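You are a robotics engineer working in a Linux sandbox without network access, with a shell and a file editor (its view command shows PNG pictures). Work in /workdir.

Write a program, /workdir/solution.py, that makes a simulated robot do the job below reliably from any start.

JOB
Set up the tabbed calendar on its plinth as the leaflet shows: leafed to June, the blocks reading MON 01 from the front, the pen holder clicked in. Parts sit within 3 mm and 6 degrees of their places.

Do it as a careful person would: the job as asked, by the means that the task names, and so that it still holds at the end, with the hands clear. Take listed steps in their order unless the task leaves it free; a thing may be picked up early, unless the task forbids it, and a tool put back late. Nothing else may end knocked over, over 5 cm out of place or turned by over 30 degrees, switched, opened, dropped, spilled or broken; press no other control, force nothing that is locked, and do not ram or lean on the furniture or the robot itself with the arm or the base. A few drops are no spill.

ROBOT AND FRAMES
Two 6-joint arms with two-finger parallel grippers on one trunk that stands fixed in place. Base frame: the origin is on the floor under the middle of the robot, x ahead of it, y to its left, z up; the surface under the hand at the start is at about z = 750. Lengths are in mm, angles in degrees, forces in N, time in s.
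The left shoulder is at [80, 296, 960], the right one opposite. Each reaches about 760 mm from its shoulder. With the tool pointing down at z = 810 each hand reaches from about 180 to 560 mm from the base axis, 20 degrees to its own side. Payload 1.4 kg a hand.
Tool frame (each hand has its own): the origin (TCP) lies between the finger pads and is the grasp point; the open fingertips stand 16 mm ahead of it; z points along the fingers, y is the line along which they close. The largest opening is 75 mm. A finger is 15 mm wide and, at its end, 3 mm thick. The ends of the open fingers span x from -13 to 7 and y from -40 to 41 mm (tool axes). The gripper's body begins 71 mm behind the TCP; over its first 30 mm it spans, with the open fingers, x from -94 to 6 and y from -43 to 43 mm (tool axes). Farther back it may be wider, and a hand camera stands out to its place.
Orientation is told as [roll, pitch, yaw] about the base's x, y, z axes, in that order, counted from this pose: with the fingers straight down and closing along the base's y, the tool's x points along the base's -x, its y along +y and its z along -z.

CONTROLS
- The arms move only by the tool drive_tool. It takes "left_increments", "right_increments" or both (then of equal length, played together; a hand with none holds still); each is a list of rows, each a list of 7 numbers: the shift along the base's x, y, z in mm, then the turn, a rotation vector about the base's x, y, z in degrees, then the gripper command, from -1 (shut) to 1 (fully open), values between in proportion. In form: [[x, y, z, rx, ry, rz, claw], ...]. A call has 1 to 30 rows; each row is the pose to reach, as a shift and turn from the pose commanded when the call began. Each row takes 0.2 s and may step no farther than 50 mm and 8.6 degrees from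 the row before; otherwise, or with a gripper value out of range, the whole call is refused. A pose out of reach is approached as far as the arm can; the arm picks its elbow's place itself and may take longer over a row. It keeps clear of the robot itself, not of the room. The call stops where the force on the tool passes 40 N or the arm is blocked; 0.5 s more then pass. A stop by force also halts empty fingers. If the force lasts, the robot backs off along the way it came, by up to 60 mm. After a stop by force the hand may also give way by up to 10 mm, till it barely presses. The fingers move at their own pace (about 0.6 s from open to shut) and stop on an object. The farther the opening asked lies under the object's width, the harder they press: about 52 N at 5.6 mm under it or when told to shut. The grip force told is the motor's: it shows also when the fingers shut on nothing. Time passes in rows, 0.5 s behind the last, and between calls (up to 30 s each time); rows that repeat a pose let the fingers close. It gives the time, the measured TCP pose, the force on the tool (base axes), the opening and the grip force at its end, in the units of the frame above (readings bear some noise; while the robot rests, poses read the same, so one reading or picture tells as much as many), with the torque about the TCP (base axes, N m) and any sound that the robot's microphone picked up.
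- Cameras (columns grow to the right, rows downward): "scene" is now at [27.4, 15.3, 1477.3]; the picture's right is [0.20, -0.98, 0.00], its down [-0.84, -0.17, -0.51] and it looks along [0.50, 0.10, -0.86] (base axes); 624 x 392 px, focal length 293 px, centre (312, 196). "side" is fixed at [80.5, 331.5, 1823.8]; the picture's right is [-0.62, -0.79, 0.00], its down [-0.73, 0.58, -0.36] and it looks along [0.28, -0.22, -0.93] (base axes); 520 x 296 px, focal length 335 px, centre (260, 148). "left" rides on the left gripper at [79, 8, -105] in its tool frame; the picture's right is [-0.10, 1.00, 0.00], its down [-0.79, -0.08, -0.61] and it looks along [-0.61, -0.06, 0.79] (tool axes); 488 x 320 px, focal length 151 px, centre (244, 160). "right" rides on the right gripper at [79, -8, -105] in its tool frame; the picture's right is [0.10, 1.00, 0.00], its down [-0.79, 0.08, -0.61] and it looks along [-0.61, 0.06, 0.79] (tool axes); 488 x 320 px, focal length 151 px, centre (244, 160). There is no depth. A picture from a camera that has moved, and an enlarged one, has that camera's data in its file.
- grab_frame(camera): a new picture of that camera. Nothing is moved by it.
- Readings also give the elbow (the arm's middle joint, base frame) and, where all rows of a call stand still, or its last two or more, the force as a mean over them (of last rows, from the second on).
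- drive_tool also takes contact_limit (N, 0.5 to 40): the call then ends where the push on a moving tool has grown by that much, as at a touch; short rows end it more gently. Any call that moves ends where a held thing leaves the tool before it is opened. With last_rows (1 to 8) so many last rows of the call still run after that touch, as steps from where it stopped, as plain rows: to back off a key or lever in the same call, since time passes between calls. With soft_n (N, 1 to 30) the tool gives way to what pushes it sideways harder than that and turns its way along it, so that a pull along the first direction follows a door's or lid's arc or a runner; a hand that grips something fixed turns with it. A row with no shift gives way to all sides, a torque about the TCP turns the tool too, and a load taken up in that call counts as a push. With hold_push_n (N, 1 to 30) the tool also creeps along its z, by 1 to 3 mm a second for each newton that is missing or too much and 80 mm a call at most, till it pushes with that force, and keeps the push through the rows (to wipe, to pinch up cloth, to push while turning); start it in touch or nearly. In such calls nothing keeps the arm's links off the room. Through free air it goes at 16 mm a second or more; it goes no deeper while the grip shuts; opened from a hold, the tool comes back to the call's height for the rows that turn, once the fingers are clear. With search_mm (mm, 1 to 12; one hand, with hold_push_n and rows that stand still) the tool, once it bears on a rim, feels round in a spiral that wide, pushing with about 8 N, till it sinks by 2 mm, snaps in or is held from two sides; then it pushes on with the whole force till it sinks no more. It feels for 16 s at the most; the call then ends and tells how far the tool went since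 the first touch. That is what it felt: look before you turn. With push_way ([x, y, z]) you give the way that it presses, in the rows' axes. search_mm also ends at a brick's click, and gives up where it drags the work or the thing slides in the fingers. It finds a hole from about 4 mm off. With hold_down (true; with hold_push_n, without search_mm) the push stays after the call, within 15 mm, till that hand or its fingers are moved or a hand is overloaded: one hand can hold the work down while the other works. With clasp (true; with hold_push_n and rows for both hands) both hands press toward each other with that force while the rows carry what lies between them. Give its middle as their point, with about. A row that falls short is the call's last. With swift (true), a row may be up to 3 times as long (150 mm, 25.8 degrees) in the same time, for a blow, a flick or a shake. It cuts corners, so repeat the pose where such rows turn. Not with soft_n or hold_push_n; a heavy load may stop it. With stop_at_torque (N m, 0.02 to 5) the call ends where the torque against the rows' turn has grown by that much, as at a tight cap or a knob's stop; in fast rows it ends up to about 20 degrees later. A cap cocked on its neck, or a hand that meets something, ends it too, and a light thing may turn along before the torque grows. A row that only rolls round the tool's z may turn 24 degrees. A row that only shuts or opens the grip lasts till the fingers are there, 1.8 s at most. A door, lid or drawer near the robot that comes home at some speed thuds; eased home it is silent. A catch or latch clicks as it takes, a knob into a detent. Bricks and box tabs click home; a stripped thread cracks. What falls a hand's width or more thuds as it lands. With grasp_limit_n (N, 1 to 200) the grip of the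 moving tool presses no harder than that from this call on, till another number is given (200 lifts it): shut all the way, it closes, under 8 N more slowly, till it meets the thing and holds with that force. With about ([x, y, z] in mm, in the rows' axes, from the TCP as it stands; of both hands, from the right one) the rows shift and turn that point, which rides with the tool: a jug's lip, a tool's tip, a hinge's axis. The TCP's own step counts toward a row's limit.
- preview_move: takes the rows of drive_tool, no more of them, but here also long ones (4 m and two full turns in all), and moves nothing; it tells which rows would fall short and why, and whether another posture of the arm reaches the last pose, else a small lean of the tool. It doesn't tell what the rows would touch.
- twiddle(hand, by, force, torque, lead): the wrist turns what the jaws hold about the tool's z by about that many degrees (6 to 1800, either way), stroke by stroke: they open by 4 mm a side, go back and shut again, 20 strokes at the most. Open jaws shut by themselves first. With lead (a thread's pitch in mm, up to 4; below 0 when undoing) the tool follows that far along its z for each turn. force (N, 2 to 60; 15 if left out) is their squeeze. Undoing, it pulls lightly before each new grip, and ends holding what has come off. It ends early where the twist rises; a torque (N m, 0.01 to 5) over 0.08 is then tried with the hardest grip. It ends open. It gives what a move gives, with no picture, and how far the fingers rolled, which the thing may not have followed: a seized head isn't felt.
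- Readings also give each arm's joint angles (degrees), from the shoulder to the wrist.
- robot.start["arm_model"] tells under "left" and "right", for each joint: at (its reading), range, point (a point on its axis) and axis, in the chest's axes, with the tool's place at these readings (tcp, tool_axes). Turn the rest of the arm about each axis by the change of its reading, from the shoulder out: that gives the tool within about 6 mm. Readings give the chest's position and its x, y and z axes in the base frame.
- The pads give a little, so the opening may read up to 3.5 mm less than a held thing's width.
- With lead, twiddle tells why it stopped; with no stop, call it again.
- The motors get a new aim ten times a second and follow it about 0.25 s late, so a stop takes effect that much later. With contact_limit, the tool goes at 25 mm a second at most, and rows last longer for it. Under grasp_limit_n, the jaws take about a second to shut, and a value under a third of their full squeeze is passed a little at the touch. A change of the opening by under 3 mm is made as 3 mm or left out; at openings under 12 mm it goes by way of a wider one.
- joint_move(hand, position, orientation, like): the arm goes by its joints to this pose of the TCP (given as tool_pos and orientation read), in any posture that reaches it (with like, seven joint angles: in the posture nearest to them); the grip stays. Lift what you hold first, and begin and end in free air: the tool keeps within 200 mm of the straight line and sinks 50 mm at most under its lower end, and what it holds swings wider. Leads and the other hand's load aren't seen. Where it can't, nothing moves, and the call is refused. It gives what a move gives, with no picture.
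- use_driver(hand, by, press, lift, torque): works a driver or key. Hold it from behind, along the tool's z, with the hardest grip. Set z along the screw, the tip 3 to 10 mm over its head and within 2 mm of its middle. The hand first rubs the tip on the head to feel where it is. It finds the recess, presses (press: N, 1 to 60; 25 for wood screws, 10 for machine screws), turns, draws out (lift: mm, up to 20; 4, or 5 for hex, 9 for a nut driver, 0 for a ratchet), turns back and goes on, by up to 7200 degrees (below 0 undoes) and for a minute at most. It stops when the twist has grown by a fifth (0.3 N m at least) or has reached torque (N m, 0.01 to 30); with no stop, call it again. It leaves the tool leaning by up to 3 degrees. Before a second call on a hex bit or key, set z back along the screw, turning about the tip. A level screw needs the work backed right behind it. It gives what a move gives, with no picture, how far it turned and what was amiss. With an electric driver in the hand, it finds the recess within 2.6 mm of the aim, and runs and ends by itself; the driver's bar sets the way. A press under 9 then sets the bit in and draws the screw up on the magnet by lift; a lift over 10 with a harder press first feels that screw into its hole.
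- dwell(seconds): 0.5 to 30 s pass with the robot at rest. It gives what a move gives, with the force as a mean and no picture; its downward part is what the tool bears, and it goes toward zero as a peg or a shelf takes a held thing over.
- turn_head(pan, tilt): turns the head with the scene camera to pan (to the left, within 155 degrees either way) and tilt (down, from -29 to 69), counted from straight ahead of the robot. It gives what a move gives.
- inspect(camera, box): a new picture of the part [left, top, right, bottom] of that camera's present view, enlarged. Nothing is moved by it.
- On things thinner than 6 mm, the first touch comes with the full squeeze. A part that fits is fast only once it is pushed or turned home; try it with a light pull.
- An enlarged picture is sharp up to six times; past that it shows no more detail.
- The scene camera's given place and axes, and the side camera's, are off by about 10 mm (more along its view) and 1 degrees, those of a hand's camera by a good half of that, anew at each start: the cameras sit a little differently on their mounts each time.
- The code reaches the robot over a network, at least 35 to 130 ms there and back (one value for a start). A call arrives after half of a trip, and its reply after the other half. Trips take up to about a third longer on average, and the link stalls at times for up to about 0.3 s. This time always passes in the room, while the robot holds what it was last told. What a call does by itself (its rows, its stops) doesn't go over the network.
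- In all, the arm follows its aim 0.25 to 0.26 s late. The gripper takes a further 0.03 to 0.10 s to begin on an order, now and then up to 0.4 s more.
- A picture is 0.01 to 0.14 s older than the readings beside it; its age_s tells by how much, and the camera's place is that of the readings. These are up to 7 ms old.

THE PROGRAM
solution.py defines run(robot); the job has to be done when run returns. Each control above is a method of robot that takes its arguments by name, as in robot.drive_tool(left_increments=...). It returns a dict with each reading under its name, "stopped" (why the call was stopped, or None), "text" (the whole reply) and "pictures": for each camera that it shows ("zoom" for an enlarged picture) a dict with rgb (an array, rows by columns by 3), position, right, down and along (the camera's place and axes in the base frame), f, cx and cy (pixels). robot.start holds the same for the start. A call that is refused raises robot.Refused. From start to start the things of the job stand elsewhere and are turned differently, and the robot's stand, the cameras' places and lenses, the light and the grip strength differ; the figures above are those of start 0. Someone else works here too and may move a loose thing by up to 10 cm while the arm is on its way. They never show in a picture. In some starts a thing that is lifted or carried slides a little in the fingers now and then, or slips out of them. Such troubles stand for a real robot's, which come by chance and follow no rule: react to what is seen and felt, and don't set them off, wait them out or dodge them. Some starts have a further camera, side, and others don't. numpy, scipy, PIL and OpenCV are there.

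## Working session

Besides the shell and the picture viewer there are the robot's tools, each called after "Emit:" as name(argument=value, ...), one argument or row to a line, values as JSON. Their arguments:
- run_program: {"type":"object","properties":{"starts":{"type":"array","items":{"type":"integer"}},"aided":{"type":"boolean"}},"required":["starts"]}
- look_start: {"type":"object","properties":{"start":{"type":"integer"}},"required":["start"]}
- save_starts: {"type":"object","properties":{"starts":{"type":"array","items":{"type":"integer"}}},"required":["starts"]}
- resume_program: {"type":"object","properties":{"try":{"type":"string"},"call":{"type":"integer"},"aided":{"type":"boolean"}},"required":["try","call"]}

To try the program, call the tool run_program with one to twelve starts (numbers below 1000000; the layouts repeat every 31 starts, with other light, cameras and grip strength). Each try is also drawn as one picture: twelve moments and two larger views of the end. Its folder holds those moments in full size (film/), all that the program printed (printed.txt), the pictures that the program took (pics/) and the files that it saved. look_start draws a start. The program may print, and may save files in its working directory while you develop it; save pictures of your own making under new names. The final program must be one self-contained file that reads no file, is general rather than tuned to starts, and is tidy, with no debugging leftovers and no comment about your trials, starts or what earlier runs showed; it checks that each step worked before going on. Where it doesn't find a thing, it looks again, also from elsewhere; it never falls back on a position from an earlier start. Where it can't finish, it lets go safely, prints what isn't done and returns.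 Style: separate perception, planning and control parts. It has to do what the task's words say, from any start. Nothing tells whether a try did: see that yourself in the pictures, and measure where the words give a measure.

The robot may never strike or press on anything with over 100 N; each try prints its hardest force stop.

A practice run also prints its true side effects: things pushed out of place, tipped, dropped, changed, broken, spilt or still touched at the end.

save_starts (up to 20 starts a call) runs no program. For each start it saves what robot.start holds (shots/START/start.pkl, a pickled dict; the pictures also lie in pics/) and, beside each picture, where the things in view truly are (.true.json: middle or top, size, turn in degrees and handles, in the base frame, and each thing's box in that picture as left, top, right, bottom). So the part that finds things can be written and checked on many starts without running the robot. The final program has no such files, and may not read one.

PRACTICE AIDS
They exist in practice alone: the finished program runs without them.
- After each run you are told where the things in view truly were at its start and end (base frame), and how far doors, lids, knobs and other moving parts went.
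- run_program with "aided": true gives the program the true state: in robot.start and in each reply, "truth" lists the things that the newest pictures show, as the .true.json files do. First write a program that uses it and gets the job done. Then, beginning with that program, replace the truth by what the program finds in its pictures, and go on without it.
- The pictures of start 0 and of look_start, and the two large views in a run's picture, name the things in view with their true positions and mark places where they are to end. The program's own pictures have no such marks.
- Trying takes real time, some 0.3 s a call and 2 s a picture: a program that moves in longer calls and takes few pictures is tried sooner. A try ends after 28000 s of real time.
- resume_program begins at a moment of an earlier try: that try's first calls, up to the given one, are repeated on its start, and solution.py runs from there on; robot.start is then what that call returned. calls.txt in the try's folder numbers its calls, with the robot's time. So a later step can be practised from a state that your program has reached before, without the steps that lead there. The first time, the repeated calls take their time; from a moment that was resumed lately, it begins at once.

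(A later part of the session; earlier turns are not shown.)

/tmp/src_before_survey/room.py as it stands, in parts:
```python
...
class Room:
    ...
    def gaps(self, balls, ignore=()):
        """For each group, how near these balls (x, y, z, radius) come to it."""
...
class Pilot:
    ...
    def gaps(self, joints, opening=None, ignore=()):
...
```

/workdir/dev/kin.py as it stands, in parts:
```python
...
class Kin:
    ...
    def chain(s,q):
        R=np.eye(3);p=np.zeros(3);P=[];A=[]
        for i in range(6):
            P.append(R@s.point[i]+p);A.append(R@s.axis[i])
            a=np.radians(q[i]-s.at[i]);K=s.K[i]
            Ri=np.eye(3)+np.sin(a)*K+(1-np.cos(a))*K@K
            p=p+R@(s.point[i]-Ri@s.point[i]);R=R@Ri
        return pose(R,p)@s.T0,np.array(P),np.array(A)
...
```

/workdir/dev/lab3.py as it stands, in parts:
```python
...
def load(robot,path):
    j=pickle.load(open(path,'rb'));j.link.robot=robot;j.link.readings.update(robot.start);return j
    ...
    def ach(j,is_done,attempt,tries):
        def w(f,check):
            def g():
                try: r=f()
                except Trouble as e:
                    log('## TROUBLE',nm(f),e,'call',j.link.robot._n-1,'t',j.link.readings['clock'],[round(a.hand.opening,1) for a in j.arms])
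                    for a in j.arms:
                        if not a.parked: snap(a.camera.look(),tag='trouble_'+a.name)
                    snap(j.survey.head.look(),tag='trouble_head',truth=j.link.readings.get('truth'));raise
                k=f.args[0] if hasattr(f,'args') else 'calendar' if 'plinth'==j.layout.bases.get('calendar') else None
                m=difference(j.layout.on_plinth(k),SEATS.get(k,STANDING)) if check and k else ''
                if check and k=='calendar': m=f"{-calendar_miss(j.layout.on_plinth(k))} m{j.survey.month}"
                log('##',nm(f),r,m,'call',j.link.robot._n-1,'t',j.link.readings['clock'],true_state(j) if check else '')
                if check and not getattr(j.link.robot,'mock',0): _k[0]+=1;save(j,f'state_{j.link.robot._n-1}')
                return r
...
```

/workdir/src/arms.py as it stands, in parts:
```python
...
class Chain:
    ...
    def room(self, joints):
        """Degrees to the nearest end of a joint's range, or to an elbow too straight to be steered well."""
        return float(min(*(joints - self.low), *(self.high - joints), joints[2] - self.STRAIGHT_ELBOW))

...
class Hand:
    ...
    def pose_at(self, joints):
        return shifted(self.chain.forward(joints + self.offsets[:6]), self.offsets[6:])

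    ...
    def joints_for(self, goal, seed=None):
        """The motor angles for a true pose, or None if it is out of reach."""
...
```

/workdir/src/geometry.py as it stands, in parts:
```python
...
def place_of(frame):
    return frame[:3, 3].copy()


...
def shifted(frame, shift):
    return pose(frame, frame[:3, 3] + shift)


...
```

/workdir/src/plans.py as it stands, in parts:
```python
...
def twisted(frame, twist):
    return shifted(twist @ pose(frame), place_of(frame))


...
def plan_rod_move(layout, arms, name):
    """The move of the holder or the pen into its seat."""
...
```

```bash
cd /workdir; awk '($1>=492 && $1<=590) || /settled/ {if($1=="settled"){if(p)print}else{p=1;print}} $1>590&&$1!="settled"{exit}' runs/040_start0/trace.txt | cut -c1-200; sed -n '/call 492/,/call 583/p' runs/040_start0/log.txt | cut -c1-160
```

```text
493 617.8 r 1 take/open_to/send2 [237.5, -484.1, 1013.8] [-1.8, -0.1, 1.0] w 42.1 0.0 F [2.7, -1.0, 0.9]  
494 623.5 r 18 take/go/send2 [551.0, -271.7, 1097.0] [-21.6, -30.4, 52.1] w 42.1 0.0 F [-0.1, -1.0, 2.5]  
495 625.5 r 7 take/go/send2 [542.9, -118.8, 870.6] [-3.5, -15.4, 62.2] w 42.1 0.0 F [-3.3, -1.7, 0.3]  
498 626.6 r 1 close_in/glide/send2 [539.7, -115.7, 848.4] [-4.2, -12.8, 62.1] w 42.1 0.0 F [1.1, -0.4, 1.3]  
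   settled True [ 0.1  1.  -0.  -0.  -0.1  0. ]
499 627.6 r 2 close_in/glide/send2 [539.8, -114.4, 823.9] [-4.2, -13.0, 62.0] w 42.1 0.0 F [4.4, 1.7, 1.5]  
   settled True [ 0.1 -0.2 -0.3 -0.2  0.   0.1]
500 628.6 r 1 take/open_to/send2 [539.0, -114.3, 822.4] [-4.2, -12.8, 62.1] w 17.5 51.9 F [-1.2, -0.7, 3.0]  
501 630.1 r 4 take/glide/send2 [537.1, -116.0, 861.8] [-3.7, -12.2, 62.1] w 17.5 51.6 F [-9.6, -4.6, -1.6]  
503 633.5 r 12 bring/go/send2 [419.6, -20.3, 855.0] [-1.3, -15.1, 91.7] w 17.5 52.3 F [3.9, 1.7, 1.4]  
   settled True [ 0.5 -0.7 -1.7  0.1  0.1 -0.2]
506 635.4 r 3 bring/glide/send2 [416.9, -17.8, 826.2] [-1.5, -15.7, 91.8] w 17.5 52.3 F [1.0, -0.4, 1.1]  
507 636.2 r 1 settle/settle/send2 [418.5, -19.7, 825.8] [-1.7, -15.6, 92.0] w 17.5 51.7 F [-3.0, -1.4, 0.1]  
508 637.0 r 1 settle/settle/send2 [417.5, -17.8, 826.4] [-1.6, -15.8, 91.8] w 17.5 52.6 F [3.0, 2.0, -0.6]  
509 637.8 r 1 settle/settle/send2 [419.0, -18.3, 824.9] [-2.0, -15.8, 92.6] w 17.5 52.0 F [1.8, 2.1, 0.0]  
510 638.6 r 1 settle/settle/send2 [418.0, -18.8, 825.0] [-1.6, -15.8, 91.4] w 17.5 52.0 F [-2.2, -0.9, -0.6]  
   settled True [-0.5  0.3 -0.4 -0.1  0.2  0.5]
512 639.9 r 1 bring/glide/send2 [418.4, -18.1, 820.8] [-1.5, -16.4, 91.7] w 17.5 52.3 F [-0.7, 0.1, 1.6]  
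513 640.8 r 1 settle/settle/send2 [417.8, -20.5, 821.3] [-1.4, -15.7, 91.6] w 17.5 51.7 F [-0.2, -0.3, -0.1]  
514 641.6 r 1 settle/settle/send2 [418.9, -19.0, 820.1] [-1.7, -15.9, 91.7] w 17.5 52.5 F [-1.9, -1.6, 1.0]  
515 642.4 r 1 settle/settle/send2 [417.7, -19.6, 820.5] [-1.5, -15.8, 91.7] w 17.5 51.7 F [-1.9, -1.0, -0.6]  
   settled True [ 0.5 -0.2 -0.9  0.2  0.3  0. ]
516 644.2 r 6 seat/glide/send2 [418.2, -19.6, 813.6] [-1.7, -16.2, 91.7] w 17.5 51.8 F [-3.6, -1.3, 3.5]  
517 645.2 r 2 press_home/press/send2 [418.0, -19.1, 811.2] [-1.6, -16.2, 91.7] w 17.5 52.0 F [-0.7, -0.2, 5.5]  
518 646.2 r 2 press_home/press/send2 [417.7, -19.3, 809.3] [-1.3, -16.3, 91.6] w 17.5 52.4 F [-1.0, -0.8, 8.6]  
519 647.2 r 2 press_home/press/send2 [417.1, -19.3, 807.8] [-1.2, -16.2, 91.6] w 17.5 51.7 F [-0.1, 0.5, 13.1]  
520 648.3 r 2 press_home/press/send2 [416.8, -19.4, 804.0] [-0.9, -16.0, 91.5] w 17.5 51.3 F [1.4, 0.5, 16.5]  snap
521 649.3 r 2 leave/relax/send2 [417.6, -17.2, 806.5] [-1.4, -16.3, 91.8] w 17.5 52.4 F [-0.7, -0.1, 2.8]  
522 650.3 r 1 leave/open_to/send2 [417.8, -17.5, 806.6] [-1.4, -16.4, 91.8] w 38.3 0.1 F [0.5, 1.5, -0.1]  
523 651.7 r 4 leave/glide/send2 [417.2, -18.8, 850.5] [-1.3, -16.3, 91.7] w 38.3 0.1 F [-0.2, 0.4, -1.2]  
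524 655.8 r 17 park/go/send2 [237.9, -482.3, 1011.9] [-1.6, 0.5, 1.1] w 38.3 0.1 F [2.8, -1.8, 1.2]  
528 661.1 r 1 take/open_to/send2 [236.6, -481.6, 1012.8] [-1.7, 0.4, 1.0] w 42.5 0.1 F [2.5, -1.4, 1.5]  
529 665.1 r 17 take/go/send2 [418.5, -19.8, 856.9] [-4.4, -16.6, 107.7] w 42.5 0.1 F [-3.1, -3.1, 0.5]  
532 666.4 r 1 close_in/glide/send2 [413.4, -19.4, 829.3] [-6.4, -15.6, 107.5] w 42.5 0.0 F [3.7, 3.0, -1.1]  
533 667.2 r 1 settle/settle/send2 [414.4, -19.0, 828.6] [-6.6, -15.6, 107.9] w 42.5 0.1 F [-0.6, -0.7, -2.1]  
534 668.0 r 1 settle/settle/send2 [415.0, -18.0, 832.4] [-7.0, -16.1, 107.9] w 42.5 0.1 F [1.7, 1.2, -0.3]  
   settled True [-0.4 -0.2 -0.9 -0.3  0.1  0.1]
535 669.0 r 2 close_in/glide/send2 [416.6, -17.7, 809.6] [-7.1, -15.9, 107.9] w 42.5 0.0 F [0.1, 1.1, 2.3]  
536 669.8 r 1 settle/settle/send2 [414.3, -19.0, 804.9] [-6.2, -16.1, 107.5] w 42.5 0.0 F [-2.8, -2.4, 0.2]  
   settled True [ 0.5  1.   1.8 -0.1 -0.6  0.3]
537 670.9 r 1 take/open_to/send2 [416.2, -17.3, 805.3] [-6.8, -16.3, 107.6] w 18.0 52.4 F [-1.0, -0.4, 2.9]  
538 672.4 r 4 take/glide/send2 [412.5, -19.6, 835.3] [-5.8, -15.7, 107.8] w 18.0 51.8 F [-1.2, -0.8, -7.1]  
540 674.0 r 4 bring/go/send2 [408.7, -29.7, 844.4] [1.1, -17.1, 92.0] w 17.8 52.2 F [-4.6, -2.3, -5.5]  
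541 674.8 r 1 settle/settle/send2 [413.9, -31.3, 847.4] [-0.4, -16.5, 91.1] w 17.8 51.4 F [5.4, 4.6, -6.2]  
542 675.6 r 1 settle/settle/send2 [416.7, -29.2, 847.6] [-0.7, -17.3, 90.9] w 17.8 52.1 F [-3.5, -1.8, -6.8]  
   settled False [ 3.6  7.9  4.3  1.7 -0.9  0.4]
545 677.3 r 2 bring/glide/send2 [406.9, -19.6, 846.8] [-0.5, -13.4, 87.3] w 18.0 51.9 F [-4.8, -6.3, -5.1]  
546 678.1 r 1 settle/glide/send2 [407.6, -15.7, 840.7] [-0.6, -13.8, 88.3] w 18.0 52.1 F [-2.8, -3.4, -5.0]  
547 679.0 r 1 settle/settle/send2 [406.0, -14.1, 841.7] [-0.8, -13.5, 88.9] w 18.0 51.5 F [-0.7, -1.8, -7.9]  
548 679.9 r 1 settle/settle/send2 [408.4, -12.4, 845.2] [-1.0, -13.8, 88.9] w 18.0 52.2 F [-5.7, -5.2, -6.5]  
549 680.7 r 1 settle/settle/send2 [407.7, -12.4, 844.5] [-0.8, -13.8, 88.5] w 18.0 51.7 F [-3.6, -4.6, -3.5]  
   settled True [-0.3 -0.3 -1.4  0.5 -0.3  0.4]
551 682.9 r 1 bring/glide/send2 [408.5, -13.9, 839.0] [-1.0, -14.3, 88.8] w 18.0 52.0 F [2.7, 2.3, -4.0]  
552 683.7 r 1 settle/settle/send2 [407.5, -13.0, 838.0] [-1.0, -14.3, 88.8] w 18.0 53.2 F [-3.3, -5.2, -4.3]  
553 684.6 r 1 settle/settle/send2 [407.8, -13.2, 838.1] [-1.0, -14.3, 88.8] w 18.0 52.1 F [-2.6, -1.9, -5.7]  
   settled True [-0.5  0.2  1.  -0.  -0.1  0.2]
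554 686.2 r 5 seat/glide/send2 [408.0, -12.6, 826.1] [-1.1, -14.5, 88.9] w 18.0 52.7 F [-1.6, -2.5, -3.7]  
555 687.2 r 2 press_home/press/send2 [406.3, -12.2, 820.5] [-0.4, -14.4, 88.8] w 18.0 52.3 F [0.5, -1.0, -3.6]  
556 688.2 r 2 press_home/press/send2 [403.8, -11.5, 810.4] [0.6, -14.3, 88.7] w 18.0 52.5 F [0.5, -0.3, -3.2]  
557 689.2 r 2 press_home/press/send2 [403.3, -11.5, 807.2] [0.8, -14.3, 88.7] w 18.0 51.9 F [3.2, 1.2, 2.1]  
558 690.2 r 2 press_home/press/send2 [402.6, -11.6, 806.6] [0.9, -14.2, 88.7] w 18.0 52.2 F [0.0, -0.8, 3.7]  
559 691.2 r 2 press_home/press/send2 [402.3, -11.8, 806.1] [1.0, -14.2, 88.7] w 18.0 51.6 F [3.3, 1.1, 10.3]  
560 692.3 r 2 press_home/press/send2 [401.8, -12.1, 805.4] [1.1, -14.1, 88.7] w 18.0 51.7 F [1.5, -1.2, 11.9]  
561 693.3 r 2 press_home/press/send2 [401.5, -12.3, 802.8] [1.2, -14.2, 88.6] w 18.0 52.0 F [0.3, -0.2, 14.6]  
562 694.3 r 2 press_home/press/send2 [400.9, -12.5, 802.3] [1.2, -14.2, 88.6] w 18.0 53.1 F [2.3, 0.9, 19.6]  
563 695.3 r 2 leave/relax/send2 [403.5, -13.1, 805.0] [0.8, -14.4, 88.5] w 18.0 52.8 F [0.7, -0.4, 0.8]  
564 696.7 r 1 leave/open_to/send2 [403.7, -13.1, 805.1] [0.7, -14.4, 88.5] w 38.0 0.1 F [0.1, 0.1, -0.8]  
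565 698.1 r 4 leave/glide/send2 [402.6, -13.8, 847.3] [1.0, -14.2, 88.5] w 38.0 0.0 F [-0.4, -0.9, -1.5]  
566 702.2 r 17 park/go/send2 [235.8, -484.2, 1013.4] [-1.7, 0.3, 1.2] w 38.0 0.0 F [3.0, -1.6, 0.7]  
570 707.2 r 1 take/open_to/send2 [235.0, -484.3, 1013.8] [-1.7, 0.4, 0.8] w 41.9 0.1 F [1.2, -0.1, 1.1]  
571 711.4 r 17 take/go/send2 [403.6, -14.4, 856.5] [-0.5, -11.0, 101.5] w 41.9 0.1 F [-5.0, -3.3, -0.3]  
574 712.7 r 1 close_in/glide/send2 [399.5, -12.4, 834.6] [-2.9, -7.9, 101.4] w 41.9 0.2 F [-1.6, -1.6, 0.7]  
   settled True [ 0.9 -0.3  0.8  0.4 -0.2  0.4]
575 713.7 r 2 close_in/glide/send2 [400.8, -13.7, 810.0] [-3.2, -8.2, 101.8] w 41.9 0.2 F [-0.2, 0.8, 1.0]  
   settled True [-0.3  1.   0.6 -0.   0.   0. ]
576 714.8 r 1 take/open_to/send2 [400.9, -13.7, 808.0] [-3.4, -8.3, 102.1] w 17.5 52.3 F [-2.4, -2.2, 2.4]  
577 716.2 r 4 take/glide/send2 [401.3, -11.2, 841.2] [-2.6, -8.3, 102.0] w 17.5 52.0 F [1.6, 0.8, -6.6]  
579 717.5 r 3 bring/go/send2 [401.3, -24.9, 845.1] [0.4, -13.0, 101.8] w 17.5 52.4 F [4.7, 5.0, -6.6]  
580 718.3 r 1 settle/settle/send2 [401.6, -24.1, 852.3] [-0.3, -13.4, 101.1] w 17.5 51.5 F [2.3, 2.1, -7.2]  
581 719.1 r 1 settle/settle/send2 [402.2, -23.9, 852.7] [-0.4, -13.2, 101.2] w 17.3 52.5 F [-3.0, -1.6, -7.6]  
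   settled True [ 3.7  3.5  1.7  1.1 -0.4 -0. ]
586 724.1 r 13 park/go/send2 [329.7, -251.9, 987.6] [-1.1, -13.1, 101.4] w 17.3 52.1 F [5.1, 1.8, -3.5]  
## is_seated_holder False [100.8 127.2  16.3   1.8  -0.1   0. ] call 492 t 612.8 cube[ 0.7  0.4 -0.3] 0/0 cale[ 0.6 -0.3 -0.8] -1/76 bloc[ 0.6  0.4 -0.3] 0/0 cu
 [139] sight_part_holder 0.98 45 [-3.   2.4 -1.3 -0.1  0.8  0.4] sp [0.1 0.1 0.4]
 [140] sight_rod_holder 0.81 37 [ 0.3  1.1  1.7  2.5 -1.3 -0. ] sp [0.1 0.2 0.4]
 [141] measure_grip 0.81 19 [-0.7  0.2  1.3  0.3  0.5 -0.1] sp [0.2 0.2 0.4]
 [142] measure_grip 0.88 21 [-0.1  0.1  0.4 -0.1  0.4  0. ] sp [0.2 0.1 0.4]
 [143] sight_plinth_past_holder 0.6 54 [-3.3  3.4  0.2  0.  -0.1  0.3] sp [0.2 0.2 0.8]
 [144] sight_plinth_past_holder 0.6 52 [ 1.  -1.5 -0.4  0.3  0.2 -0.2] sp [0.2 0.2 0.4]
## seat_holder None  call 523 t 651.7 
 [145] sight_large_plinth 0.67 45 [ 0.  0.  0.  0. -0.  0.] sp [0.2 0.1 0.2]
 [146] sight_large_plinth 0.67 45 [-0. -0.  0.  0. -0.  0.] sp [0.2 0.1 0.2]
 [147] sight_rod_holder 0.88 42 [ 0.2 -0.2  3.5  3.4 -1.7  0. ] sp [0.6 0.2 1.3]
## is_seated_holder False [0.3 0.2 3.5 1.8 3.4 0. ] call 527 t 655.8 cube[ 0.7  0.4 -0.3] 0/0 cale[ 0.6 -0.3 -0.8] -1/76 bloc[ 0.6  0.4 -0.3] 0/0 cube[ 0.7  0.4
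 [148] sight_part_holder 0.67 28 [-3.4  2.7 -1.1  0.2 -0.1  0.3] sp [0.3 0.3 1.2]
 [149] sight_rod_holder 0.71 37 [-0.5  0.7  1.2  4.   0.9 -0. ] sp [0.2 0.3 0.4]
 [150] measure_grip 0.72 18 [ 1.1  0.4 -0.3 -0.1  4.4  0. ] sp [0.2 0.2 0.4]
 [151] measure_grip 0.88 21 [ 1.5 -0.  -1.3  0.2  1.2 -0.1] sp [0.2 0.2 0.3]
 [152] sight_plinth_past_holder 0.75 71 [-7.6  1.1  6.2 -6.1  0.4 -2.4] sp [0.5 0.5 1.1]
 [153] sight_plinth_past_holder 0.03 2 [ 0.3 -0.3 -0.1  0.  -0.   0. ] sp [0.6 0.7 0.5]
## seat_holder None  call 565 t 698.1 
 [154] sight_large_plinth 0.67 49 [-3.5 -5.7 -0.   0.  -0.  -5.2] sp [0.2 0.1 0.2]
 [155] sight_large_plinth 0.67 46 [-0.  0. -0.  0. -0.  0.] sp [0.2 0.1 0.2]
 [156] sight_rod_holder 0.76 44 [ 0.1 -0.2  3.7 -3.6  0.4  0. ] sp [0.6 0.2 1.3]
## is_seated_holder False [ 0.2  0.1  3.7 -0.1 -3.7 -0. ] call 569 t 702.2 cube[-1.   0.1 -0.3] 0/0 cale[ 0.6 -0.7 -0.8] -1/76 bloc[-0.3  0.2 -0.3] 0/0 cube[ 0.
 [157] sight_part_holder 0.69 29 [-2.9  2.7 -0.7  0.3 -0.1  0.1] sp [0.3 0.2 1.2]
 [158] sight_rod_holder 0.8 42 [ 0.  -0.2  4.2 -1.2  3.1 -0. ] sp [0.1 0.2 0.4]
 [159] measure_grip 0.96 23 [-0.6  0.2  2.4  0.4 -0.3 -0.1] sp [0.2 0.1 0.4]
 [160] measure_grip 0.83 20 [ 1.6  0.2 -0.7 -0.3  2.3  0.1] sp [0.2 0.1 0.4]
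 [161] sight_plinth_past_holder 0.01 0 [ 0.3 -0.9 -0.1  0.   0.   0. ] sp [2.8 1.5 1.5]
## TROUBLE seat_holder the plinth is not where it was call 583 t 719.1 [36.0, 17.3]
```

```bash
cd /workdir; ls runs | tail -20; grep -h -E 'T (pen holder|desk pen)' runs/03[3-7]*/log.txt runs/03[3-7]*/printed.txt | tail -20; ./dbg 040_start0 4 0.6 085 086 087 088 089 091 140 141 142 143 144 147
```

```text
034_start3
035_start0
035_start15
036_start13
037_start13
038_start31
038_start33
038_start34
038_start36
038_start39
038_start42
038_start43
038_start45
038_start46
038_start48
038_start49
038_start50
039_start0
040_start0
040_start13
ls: cannot access '/workdir/runs/040_start0/085*.png': No such file or directory
ls: cannot access '/workdir/runs/040_start0/086*.png': No such file or directory
ls: cannot access '/workdir/runs/040_start0/087*.png': No such file or directory
ls: cannot access '/workdir/runs/040_start0/088*.png': No such file or directory
ls: cannot access '/workdir/runs/040_start0/089*.png': No such file or directory
ls: cannot access '/workdir/runs/040_start0/091*.png': No such file or directory
ls: cannot access '/workdir/runs/040_start0/140*.png': No such file or directory
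ls: cannot access '/workdir/runs/040_start0/141*.png': No such file or directory
ls: cannot access '/workdir/runs/040_start0/142*.png': No such file or directory
ls: cannot access '/workdir/runs/040_start0/143*.png': No such file or directory
ls: cannot access '/workdir/runs/040_start0/144*.png': No such file or directory
ls: cannot access '/workdir/runs/040_start0/147*.png': No such file or directory
Traceback (most recent call last):
  File "/workdir/mont.py", line 12, in <module>
    mont(sys.argv[4:],sys.argv[1],int(sys.argv[2]),float(sys.argv[3]))
    ~~~~^^^^^^^^^^^^^^^^^^^^^^^^^^^^^^^^^^^^^^^^^^^^^^^^^^^^^^^^^^^^^^
  File "/workdir/mont.py", line 5, in mont
    h=max(i.shape[0] for i in ims); w=max(i.shape[1] for i in ims)
ValueError: max() iterable argument is empty
```

View /tmp/a.png

```text
The path /tmp/a.png does not exist. Please provide a valid path.
```

```bash
cd /workdir; cat dbg; grep -h -i -E 'holder|desk pen' runs/03[57]*/log.txt | tail -20; ./dbg 040_start0 4 0.55 dbg_085 dbg_086 dbg_087 dbg_088 dbg_089 dbg_091 dbg_140 dbg_141 dbg_142 dbg_143 dbg_144 dbg_147
```

```text
#!/bin/bash
# dbg RUNDIR cols scale patterns...
r=$(ls -d /workdir/runs/$1*|head -1); c=$2; s=$3; shift 3; rm -f /tmp/a.png; f=""
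if [ $# -eq 0 ]; then f=$(ls $r/dbg_*.png); else for n in "$@"; do f="$f $(ls $r/$n*.png)"; done; fi
echo $f | sed "s#$r/##g"; python3 /workdir/mont.py /tmp/a.png $c $s $f
   weekday desk pen [292.  71.  54.] 0 2
   weekday pen holder [234.  72.  34.] 0 0
   white desk pen [292.  71.  54.] 0 2
   white pen holder [234.  72.  34.] 0 0
   red desk pen [292.  71.  54.] 0 2
   red pen holder [234.  72.  34.] 0 0
   holder date cube [-22. -62.   9.] 0 0
   holder weekday block [-78. -62.  12.] 1 6
   holder date cube [ 18. -62.   9.] 1 0
   holder desk pen [292.  70.  54.] 3 2
   holder pen holder [134. -53.  18.] -122 1
saved holder clock 379.4 call 121
   pen desk pen [137. -53.  73.] 150 4
   pen pen holder [134. -53.  18.] -122 1
dbg_085_sight_block_white.png dbg_086_measure_grip.png dbg_087_measure_grip.png dbg_088_sight_plinth_past_white.png dbg_089_sight_plinth_past_white.png dbg_091_sight_block_white.png dbg_140_sight_rod_holder.png dbg_141_measure_grip.png dbg_142_measure_grip.png dbg_143_sight_plinth_past_holder.png dbg_144_sight_plinth_past_holder.png dbg_147_sight_rod_holder.png
```

View /tmp/a.png

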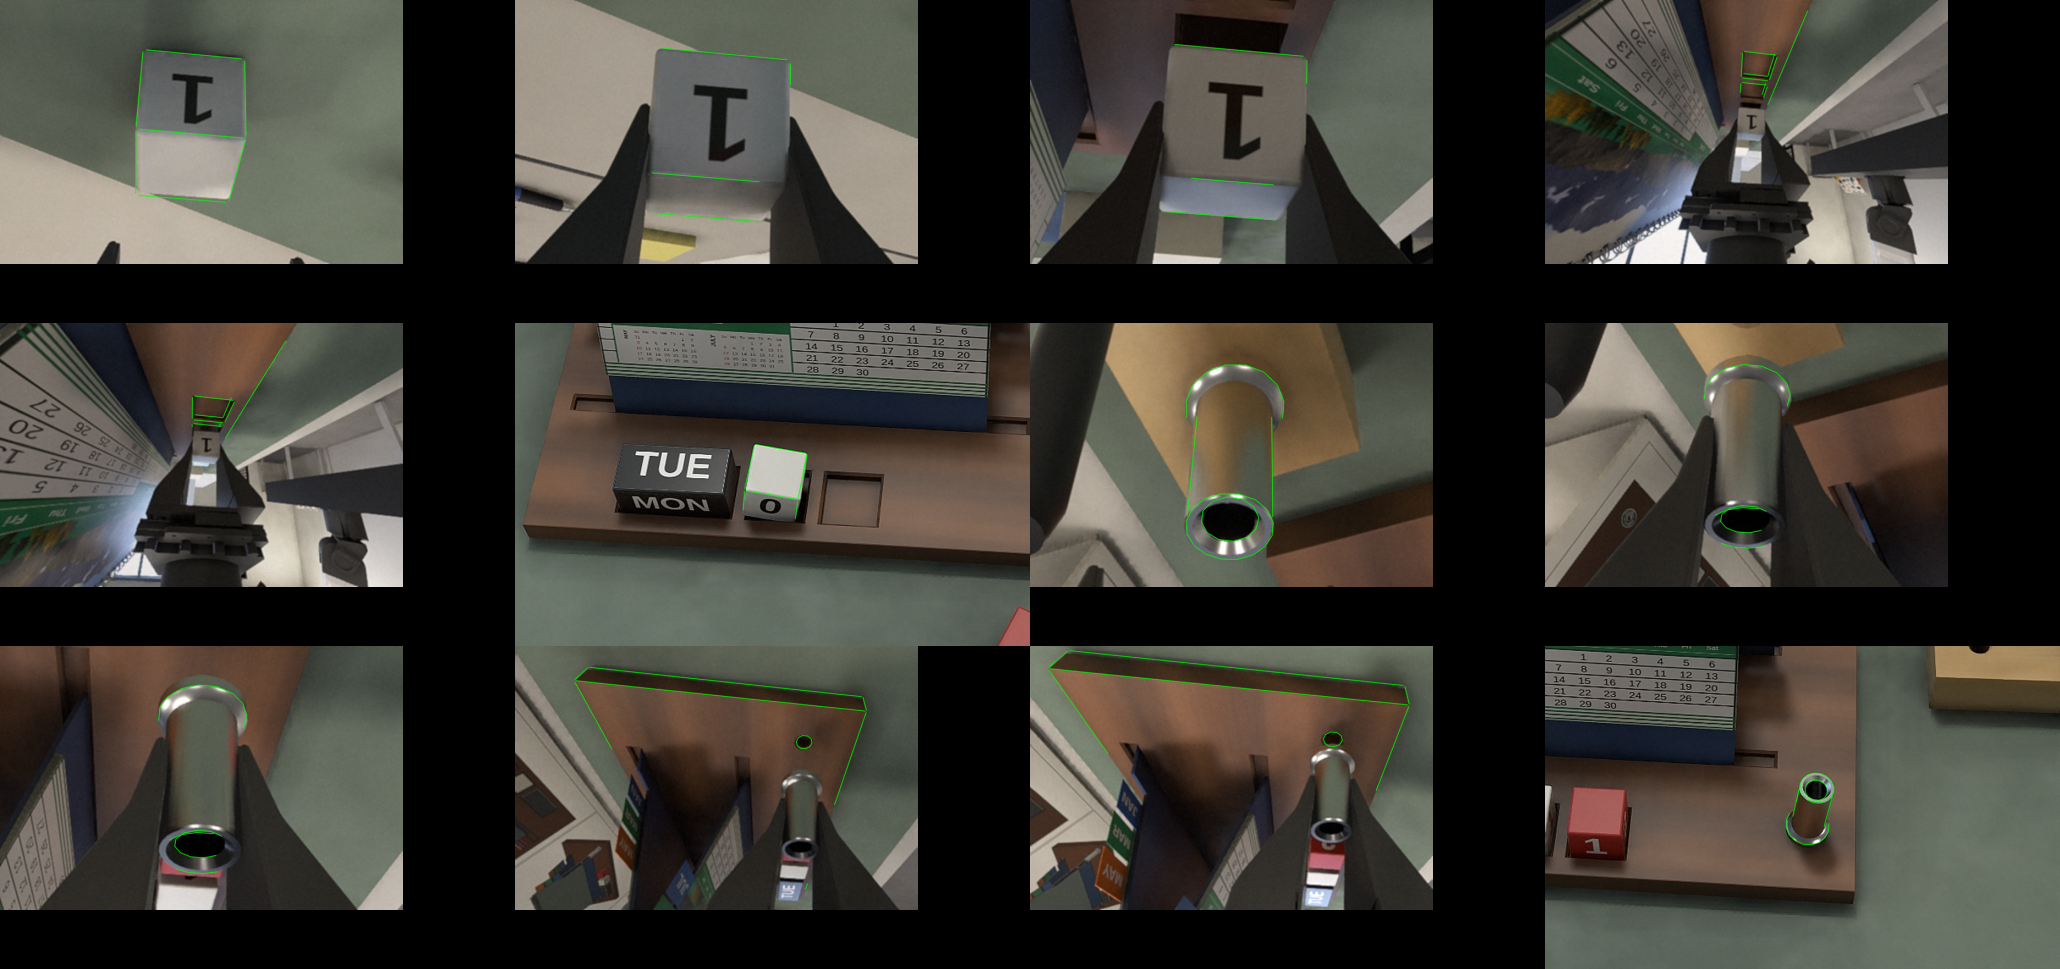

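```bash
cd /workdir; cat > /tmp/r1.py <<'E'
import sys,pickle
sys.path[:0]=['/workdir/src','/workdir/dev']
from lab3 import *
j=pickle.load(open('/workdir/runs/040_start13/state_301.pkl','rb'))
m=plan_rod_move(j.layout,j.arms[::-1],'holder');a=m.arm
goal=shifted(twisted(j.layout['holder'],m.twist)@m.grip,45*Z)
print(a.name,place_of(goal),goal[:3,:3].round(2))
s=a.hand.joints;e=a.hand.joints_for(goal,s);print(s,e,a.hand.joints_for(goal))
print({k:round(v) for k,v in a.gaps(e).items() if v<60});print({k:round(v) for k,v in a.gaps(s).items() if v<60})
for sh in np.linspace(0,1,21):
    q=s+(e-s)*sh;g=a.gaps(q);k=min(g,key=g.get);print(round(sh,2),k,round(g[k]),place_of(a.hand.pose_at(q)))
for up in (20,40,60,80,120):
    q=a.hand.joints_for(shifted(goal,up*Z),e);g=a.gaps(q);k=min(g,key=g.get);print(up,k,round(g[k]),q,a.hand.chain.room(q))
print(a.hand.chain.low,a.hand.chain.high)
E
./py /tmp/r1.py
```

```text
Traceback (most recent call last):
  File "/tmp/r1.py", line 4, in <module>
    j=pickle.load(open('/workdir/runs/040_start13/state_301.pkl','rb'))
                  ~~~~^^^^^^^^^^^^^^^^^^^^^^^^^^^^^^^^^^^^^^^^^^^^^^^^
FileNotFoundError: [Errno 2] No such file or directory: '/workdir/runs/040_start13/state_301.pkl'
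```

```bash
cd /workdir; ls runs/040_start13 | head -20; ls runs/040_start13 | wc -l;  ls runs/040_start13 | grep -v -E '^(dbg|view)'; ls runs/040_start0 | grep -v -E '^(dbg|view)' | tr '\n' ' '; ls runs/040_start0 | wc -l; cat runs/040_start13/printed.txt | tail -5; du -sh runs/040*
```

```text
calls.txt
dbg_001_find_pad.png
dbg_002_find_pad.png
dbg_003_sight_large_plinth.png
dbg_004_sight_large_calendar.png
dbg_005_sight_large_rack.png
dbg_006_sight_large_rack.png
dbg_007_sight_rod_holder.png
dbg_008_sight_large_rack.png
dbg_009_sight_rod_pen.png
dbg_010_sight_block_weekday.png
dbg_011_sight_block_white.png
dbg_012_sight_block_red.png
dbg_013_measure_mount.png
dbg_014_calibrate.png
dbg_015_calibrate.png
dbg_016_calibrate.png
dbg_017_calibrate.png
dbg_018_calibrate.png
dbg_019_measure_mount.png
509
calls.txt
film
film.png
joints.txt
log.txt
pics
printed.txt
solution.py
trace.txt
calls.txt film film.png joints.txt log.txt pics printed.txt solution.py trace.txt 611
Trouble: the pen holder is not where it was.
Trouble: the pen holder is not where it was.
Trouble: the desk pen is not where it was.
Trouble: the desk pen is not where it was.
Not done: centring the calendar; seating the weekday block; seating the pen holder; seating the desk pen.
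466M	runs/040_start0
427M	runs/040_start13
```

```bash
cd /workdir; df -h . | tail -1; du -sh runs | tail -1; du -sh runs/040_start0/* | sort -h | tail -4; sed -i "s/if check and not getattr(j.link.robot,'mock',0): _k\[0\]+=1;save(j,f'state_{j.link.robot._n-1}')/if check: save(j,f'state_{j.link.robot._n-1}')/" dev/lab3.py; ./py dev/mock.py 15 | tail -2; sed -i 's#/workdir/runs/040_start13/state_301.pkl#/tmp/runs/mock/state_215.pkl#' /tmp/r1.py; ./py /tmp/r1.py
```

```text
/dev/vda        252G  3.9G   78G   5% /
2.4G	runs
960K	runs/040_start0/view_301.pkl
1.6M	runs/040_start0/film.png
3.1M	runs/040_start0/film
86M	runs/040_start0/pics
The calendar is set up.
mock 15 clock 356.2 calls 273 cpu 46
right [ 534.  -273.9  866. ] [[ 0.3 -1.   0. ]
 [-1.  -0.3  0. ]
 [ 0.   0.  -1. ]]
[-39.1   6.7  90.6  82.6  90.  -39.1] [  8.4  48.4  62.   69.6  90.  -96.6] [  8.4  48.4  62.   69.6  90.  -96.6]
{'holder': 19, 'pen': 41, 'calendar': 34}
{}
0.0 upper arm 120 [ 250. -490. 1010.]
0.05 upper arm 129 [ 265.7 -490.  1005.8]
0.1 upper arm 138 [ 281.8 -489.  1001.4]
0.15 upper arm 146 [ 298.1 -486.9  996.5]
0.2 upper arm 155 [ 314.7 -483.6  991.3]
0.25 upper arm 164 [ 331.4 -479.2  985.8]
0.3 surroundings 165 [ 348.1 -473.6  980. ]
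0.35 surroundings 159 [ 364.7 -466.7  973.8]
0.4 surroundings 153 [ 381.2 -458.7  967.3]
0.45 surroundings 148 [ 397.4 -449.5  960.4]
0.5 pen 133 [ 413.4 -439.   953.3]
0.55 pen 118 [ 428.8 -427.3  945.8]
0.6 pen 98 [ 443.8 -414.5  938.1]
0.65 pen 75 [ 458.1 -400.5  930. ]
0.7 pen 52 [ 471.8 -385.4  921.7]
0.75 pen 30 [ 484.6 -369.2  913. ]
0.8 pen 7 [ 496.6 -351.9  904.2]
0.85 pen -4 [ 507.6 -333.7  895. ]
0.9 pen 5 [ 517.6 -314.6  885.6]
0.95 holder 26 [ 526.4 -294.6  875.9]
1.0 holder 19 [ 534.  -273.9  866. ]
20 calendar 36 [  8.4  47.9  58.2  73.8  90.  -96.6] 14.172415955579993
40 pen 41 [  8.4  47.9  53.7  78.4  90.  -96.6] 9.632260911481566
60 pen 44 [  8.4  48.5  48.1  83.4  90.  -96.6] 4.629229033865386Traceback (most recent call last):
  File "/tmp/r1.py", line 13, in <module>
    q=a.hand.joints_for(shifted(goal,up*Z),e);g=a.gaps(q);k=min(g,key=g.get);print(up,k,round(g[k]),q,a.hand.chain.room(q))
                                                ~~~~~~^^^
  File "/workdir/src/room.py", line 94, in gaps
    tool, arm = self.arm_balls(joints)
                ~~~~~~~~~~~~~~^^^^^^^^
  File "/workdir/src/room.py", line 85, in arm_balls
    tool, points, axes = self.hand.chain.links(joints + self.hand.offsets[:6])
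                                               ~~~~~~~^~~~~~~~~~~~~~~~~~~~~~~
TypeError: unsupported operand type(s) for +: 'NoneType' and 'float'
```

```bash
cd /workdir; sed -n '/call 334/,/call 455/p' runs/040_start13/log.txt | cut -c1-130 | grep -E 'plinth|##|inspect' | head -50
```

```text
## is_seated_pen False [158.7 127.1 -19.4   1.    1.    0. ] call 334 t 400.3 cube[-0.3 -0.6 -0.3] 0/0 cale[-1.4 -0.3 -0.8] 0/76 b
 [133] sight_plinth_past_pen 0.89 54 [-1.  -4.2 -0.2  0.1 -0.3  0.5] sp [0.3 0.6 1.3]
 [134] sight_plinth_past_pen 0.8 48 [-0.6 -0.6  0.  -0.  -0.  -0.2] sp [0.3 0.3 0.5]
## seat_pen None  call 357 t 431.3 
 [135] sight_large_plinth 0.7 48 [ 0.  0.  0.  0. -0.  0.] sp [0.1 0.1 0.2]
 [136] sight_large_plinth 0.7 49 [ 0.  0. -0. -0. -0. -0.] sp [0.1 0.1 0.2]
 [140] sight_large_plinth 0.74 19 [-2.3  4.8 -1.8  1.7 -0.1 -0.1] sp [2.6 2.  4. ]
 [144] sight_large_plinth 0.86 35 [-3.8 -5.2 -1.7 -0.3 -0.6  0.2] sp [0.5 0.3 1.7]
 [148] sight_large_plinth 0.93 54 [ 5.5  3.4  1.9 -0.  -0.4  0.3] sp [0.1 1.3 1. ]
 [153] sight_large_plinth 0.51 11 [-4.4 -2.6  0.4  0.   0.2 -0.3] sp [1.5 3.  4.1]
## TROUBLE is_seated_pen the desk pen is nowhere to be seen call 391 t 473.2 [36.1, 29.9]
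 [156] sight_large_plinth 0.79 53 [ 1.9 -2.8 -0.  -0.  -0.   0.2] sp [0.2 0.2 0.3]
 [157] sight_large_plinth 0.76 52 [ 0.  -0.8 -0.  -0.  -0.   0. ] sp [0.2 0.3 0.3]
## is_seated_pen False [ 0.9 -0.9 -5.   4.6  4.3  0. ] call 395 t 473.2 cube[-0.3 -0.6 -0.3] 0/0 cale[-1.4 -0.3 -0.8] 0/76 bloc[ 0
## TROUBLE seat_pen the desk pen is not where it was call 399 t 481.1 [36.1, 33.8]
 [163] sight_large_plinth 0.76 53 [ 0.   0.5 -0.  -0.  -0.  -0. ] sp [0.2 0.2 0.3]
 [164] sight_large_plinth 0.75 52 [ 0.   0.1 -0.  -0.  -0.   0. ] sp [0.2 0.3 0.3]
## is_seated_pen False [ 0.7 -0.7 -5.7  6.   3.6  0.1] call 408 t 487.5 cube[-0.3 -0.6 -0.3] 0/0 cale[-1.4 -0.3 -0.8] 0/76 bloc[ 0
## TROUBLE seat_pen the desk pen is not where it was call 412 t 495.4 [36.1, 33.8]
 [170] sight_large_plinth 0.78 54 [ 0.   0.3 -0.  -0.  -0.  -0. ] sp [0.2 0.2 0.3]
 [171] sight_large_plinth 0.75 52 [ 0.   0.1 -0.  -0.  -0.   0. ] sp [0.2 0.2 0.3]
## is_seated_pen False [ 0.7 -0.9 -7.3  5.5  4.3  0. ] call 421 t 501.8 cube[-0.3 -0.6 -0.3] 0/0 cale[-1.4 -0.3 -0.8] 0/76 bloc[ 0
## TROUBLE seat_pen the desk pen is not where it was call 425 t 509.6 [36.1, 33.8]
 [177] sight_large_plinth 0.78 54 [ 0.  -0.2 -0.  -0.  -0.  -0. ] sp [0.2 0.2 0.3]
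 [178] sight_large_plinth 0.75 52 [ 0.  -0.4 -0.  -0.  -0.  -0. ] sp [0.2 0.2 0.3]
## is_seated_pen False [ 1.5 -1.2 -0.8 -2.5 12.8 -0.4] call 434 t 516.2 cube[-0.3 -0.6 -0.3] 0/0 cale[-1.4 -0.3 -0.8] 0/76 bloc[ 0
## TROUBLE seat_pen the fingers missed the desk pen call 444 t 531.0 [36.1, 0.0]
 [184] sight_large_plinth 0.8 56 [-0.  -1.8 -0.   0.  -0.   0. ] sp [0.1 0.2 0.3]
 [185] sight_large_plinth 0.77 56 [ 0.  0. -0. -0. -0. -0.] sp [0.1 0.2 0.3]
## is_seated_pen True [ 0.5 -0.6 -3.3  4.4  4.2  0. ] call 453 t 537.0 cube[-0.3 -0.6 -0.3] 0/0 cale[-1.4 -0.3 -0.8] 0/76 bloc[ 0.
 [187] inspect_calendar 0.92 65 [ 2.8  5.9  0.5 -1.4  1.5 -0.6] sp [0.4 0.3 0.5]
 [188] inspect_calendar 0.84 56 [ 0.  -0.1 -0.   0.  -0.   0. ] sp [0.2 0.2 0.3]
## shows_june True [-4.6 -0.6  0. ] m5 call 454 t 537.0 cube[-0.3 -0.6 -0.3] 0/0 cale[-1.4 -0.3 -0.8] 0/76 bloc[ 0.6  0.4 -0.3] 0/
 [189] inspect_calendar 0.92 65 [ 0.  0. -0. -0.  0. -0.] sp [0.4 0.3 0.5]
 [190] inspect_calendar 0.84 56 [-0.  0. -0.  0. -0. -0.] sp [0.2 0.2 0.3]
## calendar_is_centred False [-4.6 -0.6  0. ] m5 call 455 t 537.0 cube[-0.3 -0.6 -0.3] 0/0 cale[-1.4 -0.3 -0.8] 0/76 bloc[ 0.6  0.
```

```bash
cd /workdir; grep -E 'sight_block_weekday' runs/040_start13/log.txt | head -8; ls runs/040_start13/dbg*sight_block_weekday* | tr '\n' ' '
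```

```text
 [10] sight_block_weekday 0.92 55 [-0.4 -0.6 -0.3  0.2  0.4 -0.1] sp [0.2 0.3 0.5]
 [62] sight_block_weekday 0.92 55 [ 0.2 -0.2 -0.3 -0.  -0.2  0.1] sp [0.2 0.3 0.5]
 [63] sight_block_weekday 1.0 39 [-2.1  1.   0.3 -0.8  2.3  0.7] sp [0.1 0.1 0.3]
 [69] sight_block_weekday 0.77 32 [-0.3 -0.3 -0.1  4.1  2.9  1.6] sp [0.3 0.1 0.6]
 [70] sight_block_weekday 0.83 31 [-2.7 -9.2 -3.2 -9.4 -2.8 -1.7] sp [0.1 0.5 0.4]
 [76] sight_block_weekday 0.75 28 [ 0.4 -1.1  0.   0.7  2.9  0.2] sp [0.3 0.2 0.6]
 [202] sight_block_weekday 0.8 23 [ 0.2  3.3 -0.  -0.3  1.1 -0.1] sp [0.4 0.2 0.6]
 [203] sight_block_weekday 0.81 30 [-3.  -6.8 -2.6 -3.9 -3.4 -1.1] sp [0.2 0.5 0.3]
runs/040_start13/dbg_010_sight_block_weekday.png runs/040_start13/dbg_062_sight_block_weekday.png runs/040_start13/dbg_063_sight_block_weekday.png runs/040_start13/dbg_069_sight_block_weekday.png runs/040_start13/dbg_070_sight_block_weekday.png runs/040_start13/dbg_076_sight_block_weekday.png runs/040_start13/dbg_202_sight_block_weekday.png runs/040_start13/dbg_203_sight_block_weekday.png runs/040_start13/dbg_209_sight_block_weekday.png runs/040_start13/dbg_210_sight_block_weekday.png runs/040_start13/dbg_216_sight_block_weekday.png 
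```

```bash
cd /workdir; python3 - <<'E'
import cv2,numpy as np
ims=[]
for f in ['040_start13/dbg_069_sight_block_weekday','040_start13/dbg_076_sight_block_weekday','040_start13/dbg_070_sight_block_weekday','040_start13/dbg_202_sight_block_weekday']:
    im=cv2.imread(f'runs/{f}.png');g=(im[...,1]>240)&(im[...,0]<40);ys,xs=np.nonzero(g);c=im[max(ys.min()-25,0):ys.max()+45,max(xs.min()-30,0):xs.max()+30]
    c=(255*(c/255.)**0.6).astype(np.uint8);ims.append(cv2.resize(c,(640,int(640*c.shape[0]/c.shape[1])),interpolation=cv2.INTER_CUBIC)[:600])
ims=[np.pad(i,((0,600-len(i)),(0,0),(0,0))) for i in ims]
cv2.imwrite('/tmp/a.png',np.vstack([np.hstack(ims[:2]),np.hstack(ims[2:])]))
E
```

```text
Traceback (most recent call last):
  File "<stdin>", line 4, in <module>
ValueError: zero-size array to reduction operation minimum which has no identity
```

View /tmp/a.png

```text
The path /tmp/a.png does not exist. Please provide a valid path.
```

```bash
cd /workdir; cat > dev/crop.py <<'E'
"""python3 dev/crop.py RUN n n n : enlarged crops round the drawn fits -> /tmp/a.png"""
import cv2,numpy as np,sys,glob
ims=[]
for n in sys.argv[2:]:
    im=cv2.imread(glob.glob(f'/workdir/runs/{sys.argv[1]}/dbg_{int(n):03d}_*')[0]).astype(int);g=(im[...,1]-im[...,0]>110)&(im[...,1]-im[...,2]>110);ys,xs=np.nonzero(g)
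    c=im[max(ys.min()-25,0):ys.max()+45,max(xs.min()-30,0):xs.max()+30] if len(ys) else im
    c=(255*(c/255.)**0.65).astype(np.uint8);k=min(520/c.shape[1],420/c.shape[0]);c=cv2.resize(c,None,fx=k,fy=k,interpolation=cv2.INTER_CUBIC)[:420,:520]
    ims.append(np.pad(c,((0,420-c.shape[0]),(0,520-c.shape[1]),(0,0))))
cols=min(len(ims),3 if len(ims)!=4 else 2);ims+=[ims[0]*0]*(-len(ims)%cols)
cv2.imwrite('/tmp/a.png',np.vstack([np.hstack(ims[k:k+cols]) for k in range(0,len(ims),cols)]))
E
python3 dev/crop.py 040_start13 69 76 70 202
```

```text
(no output)
```

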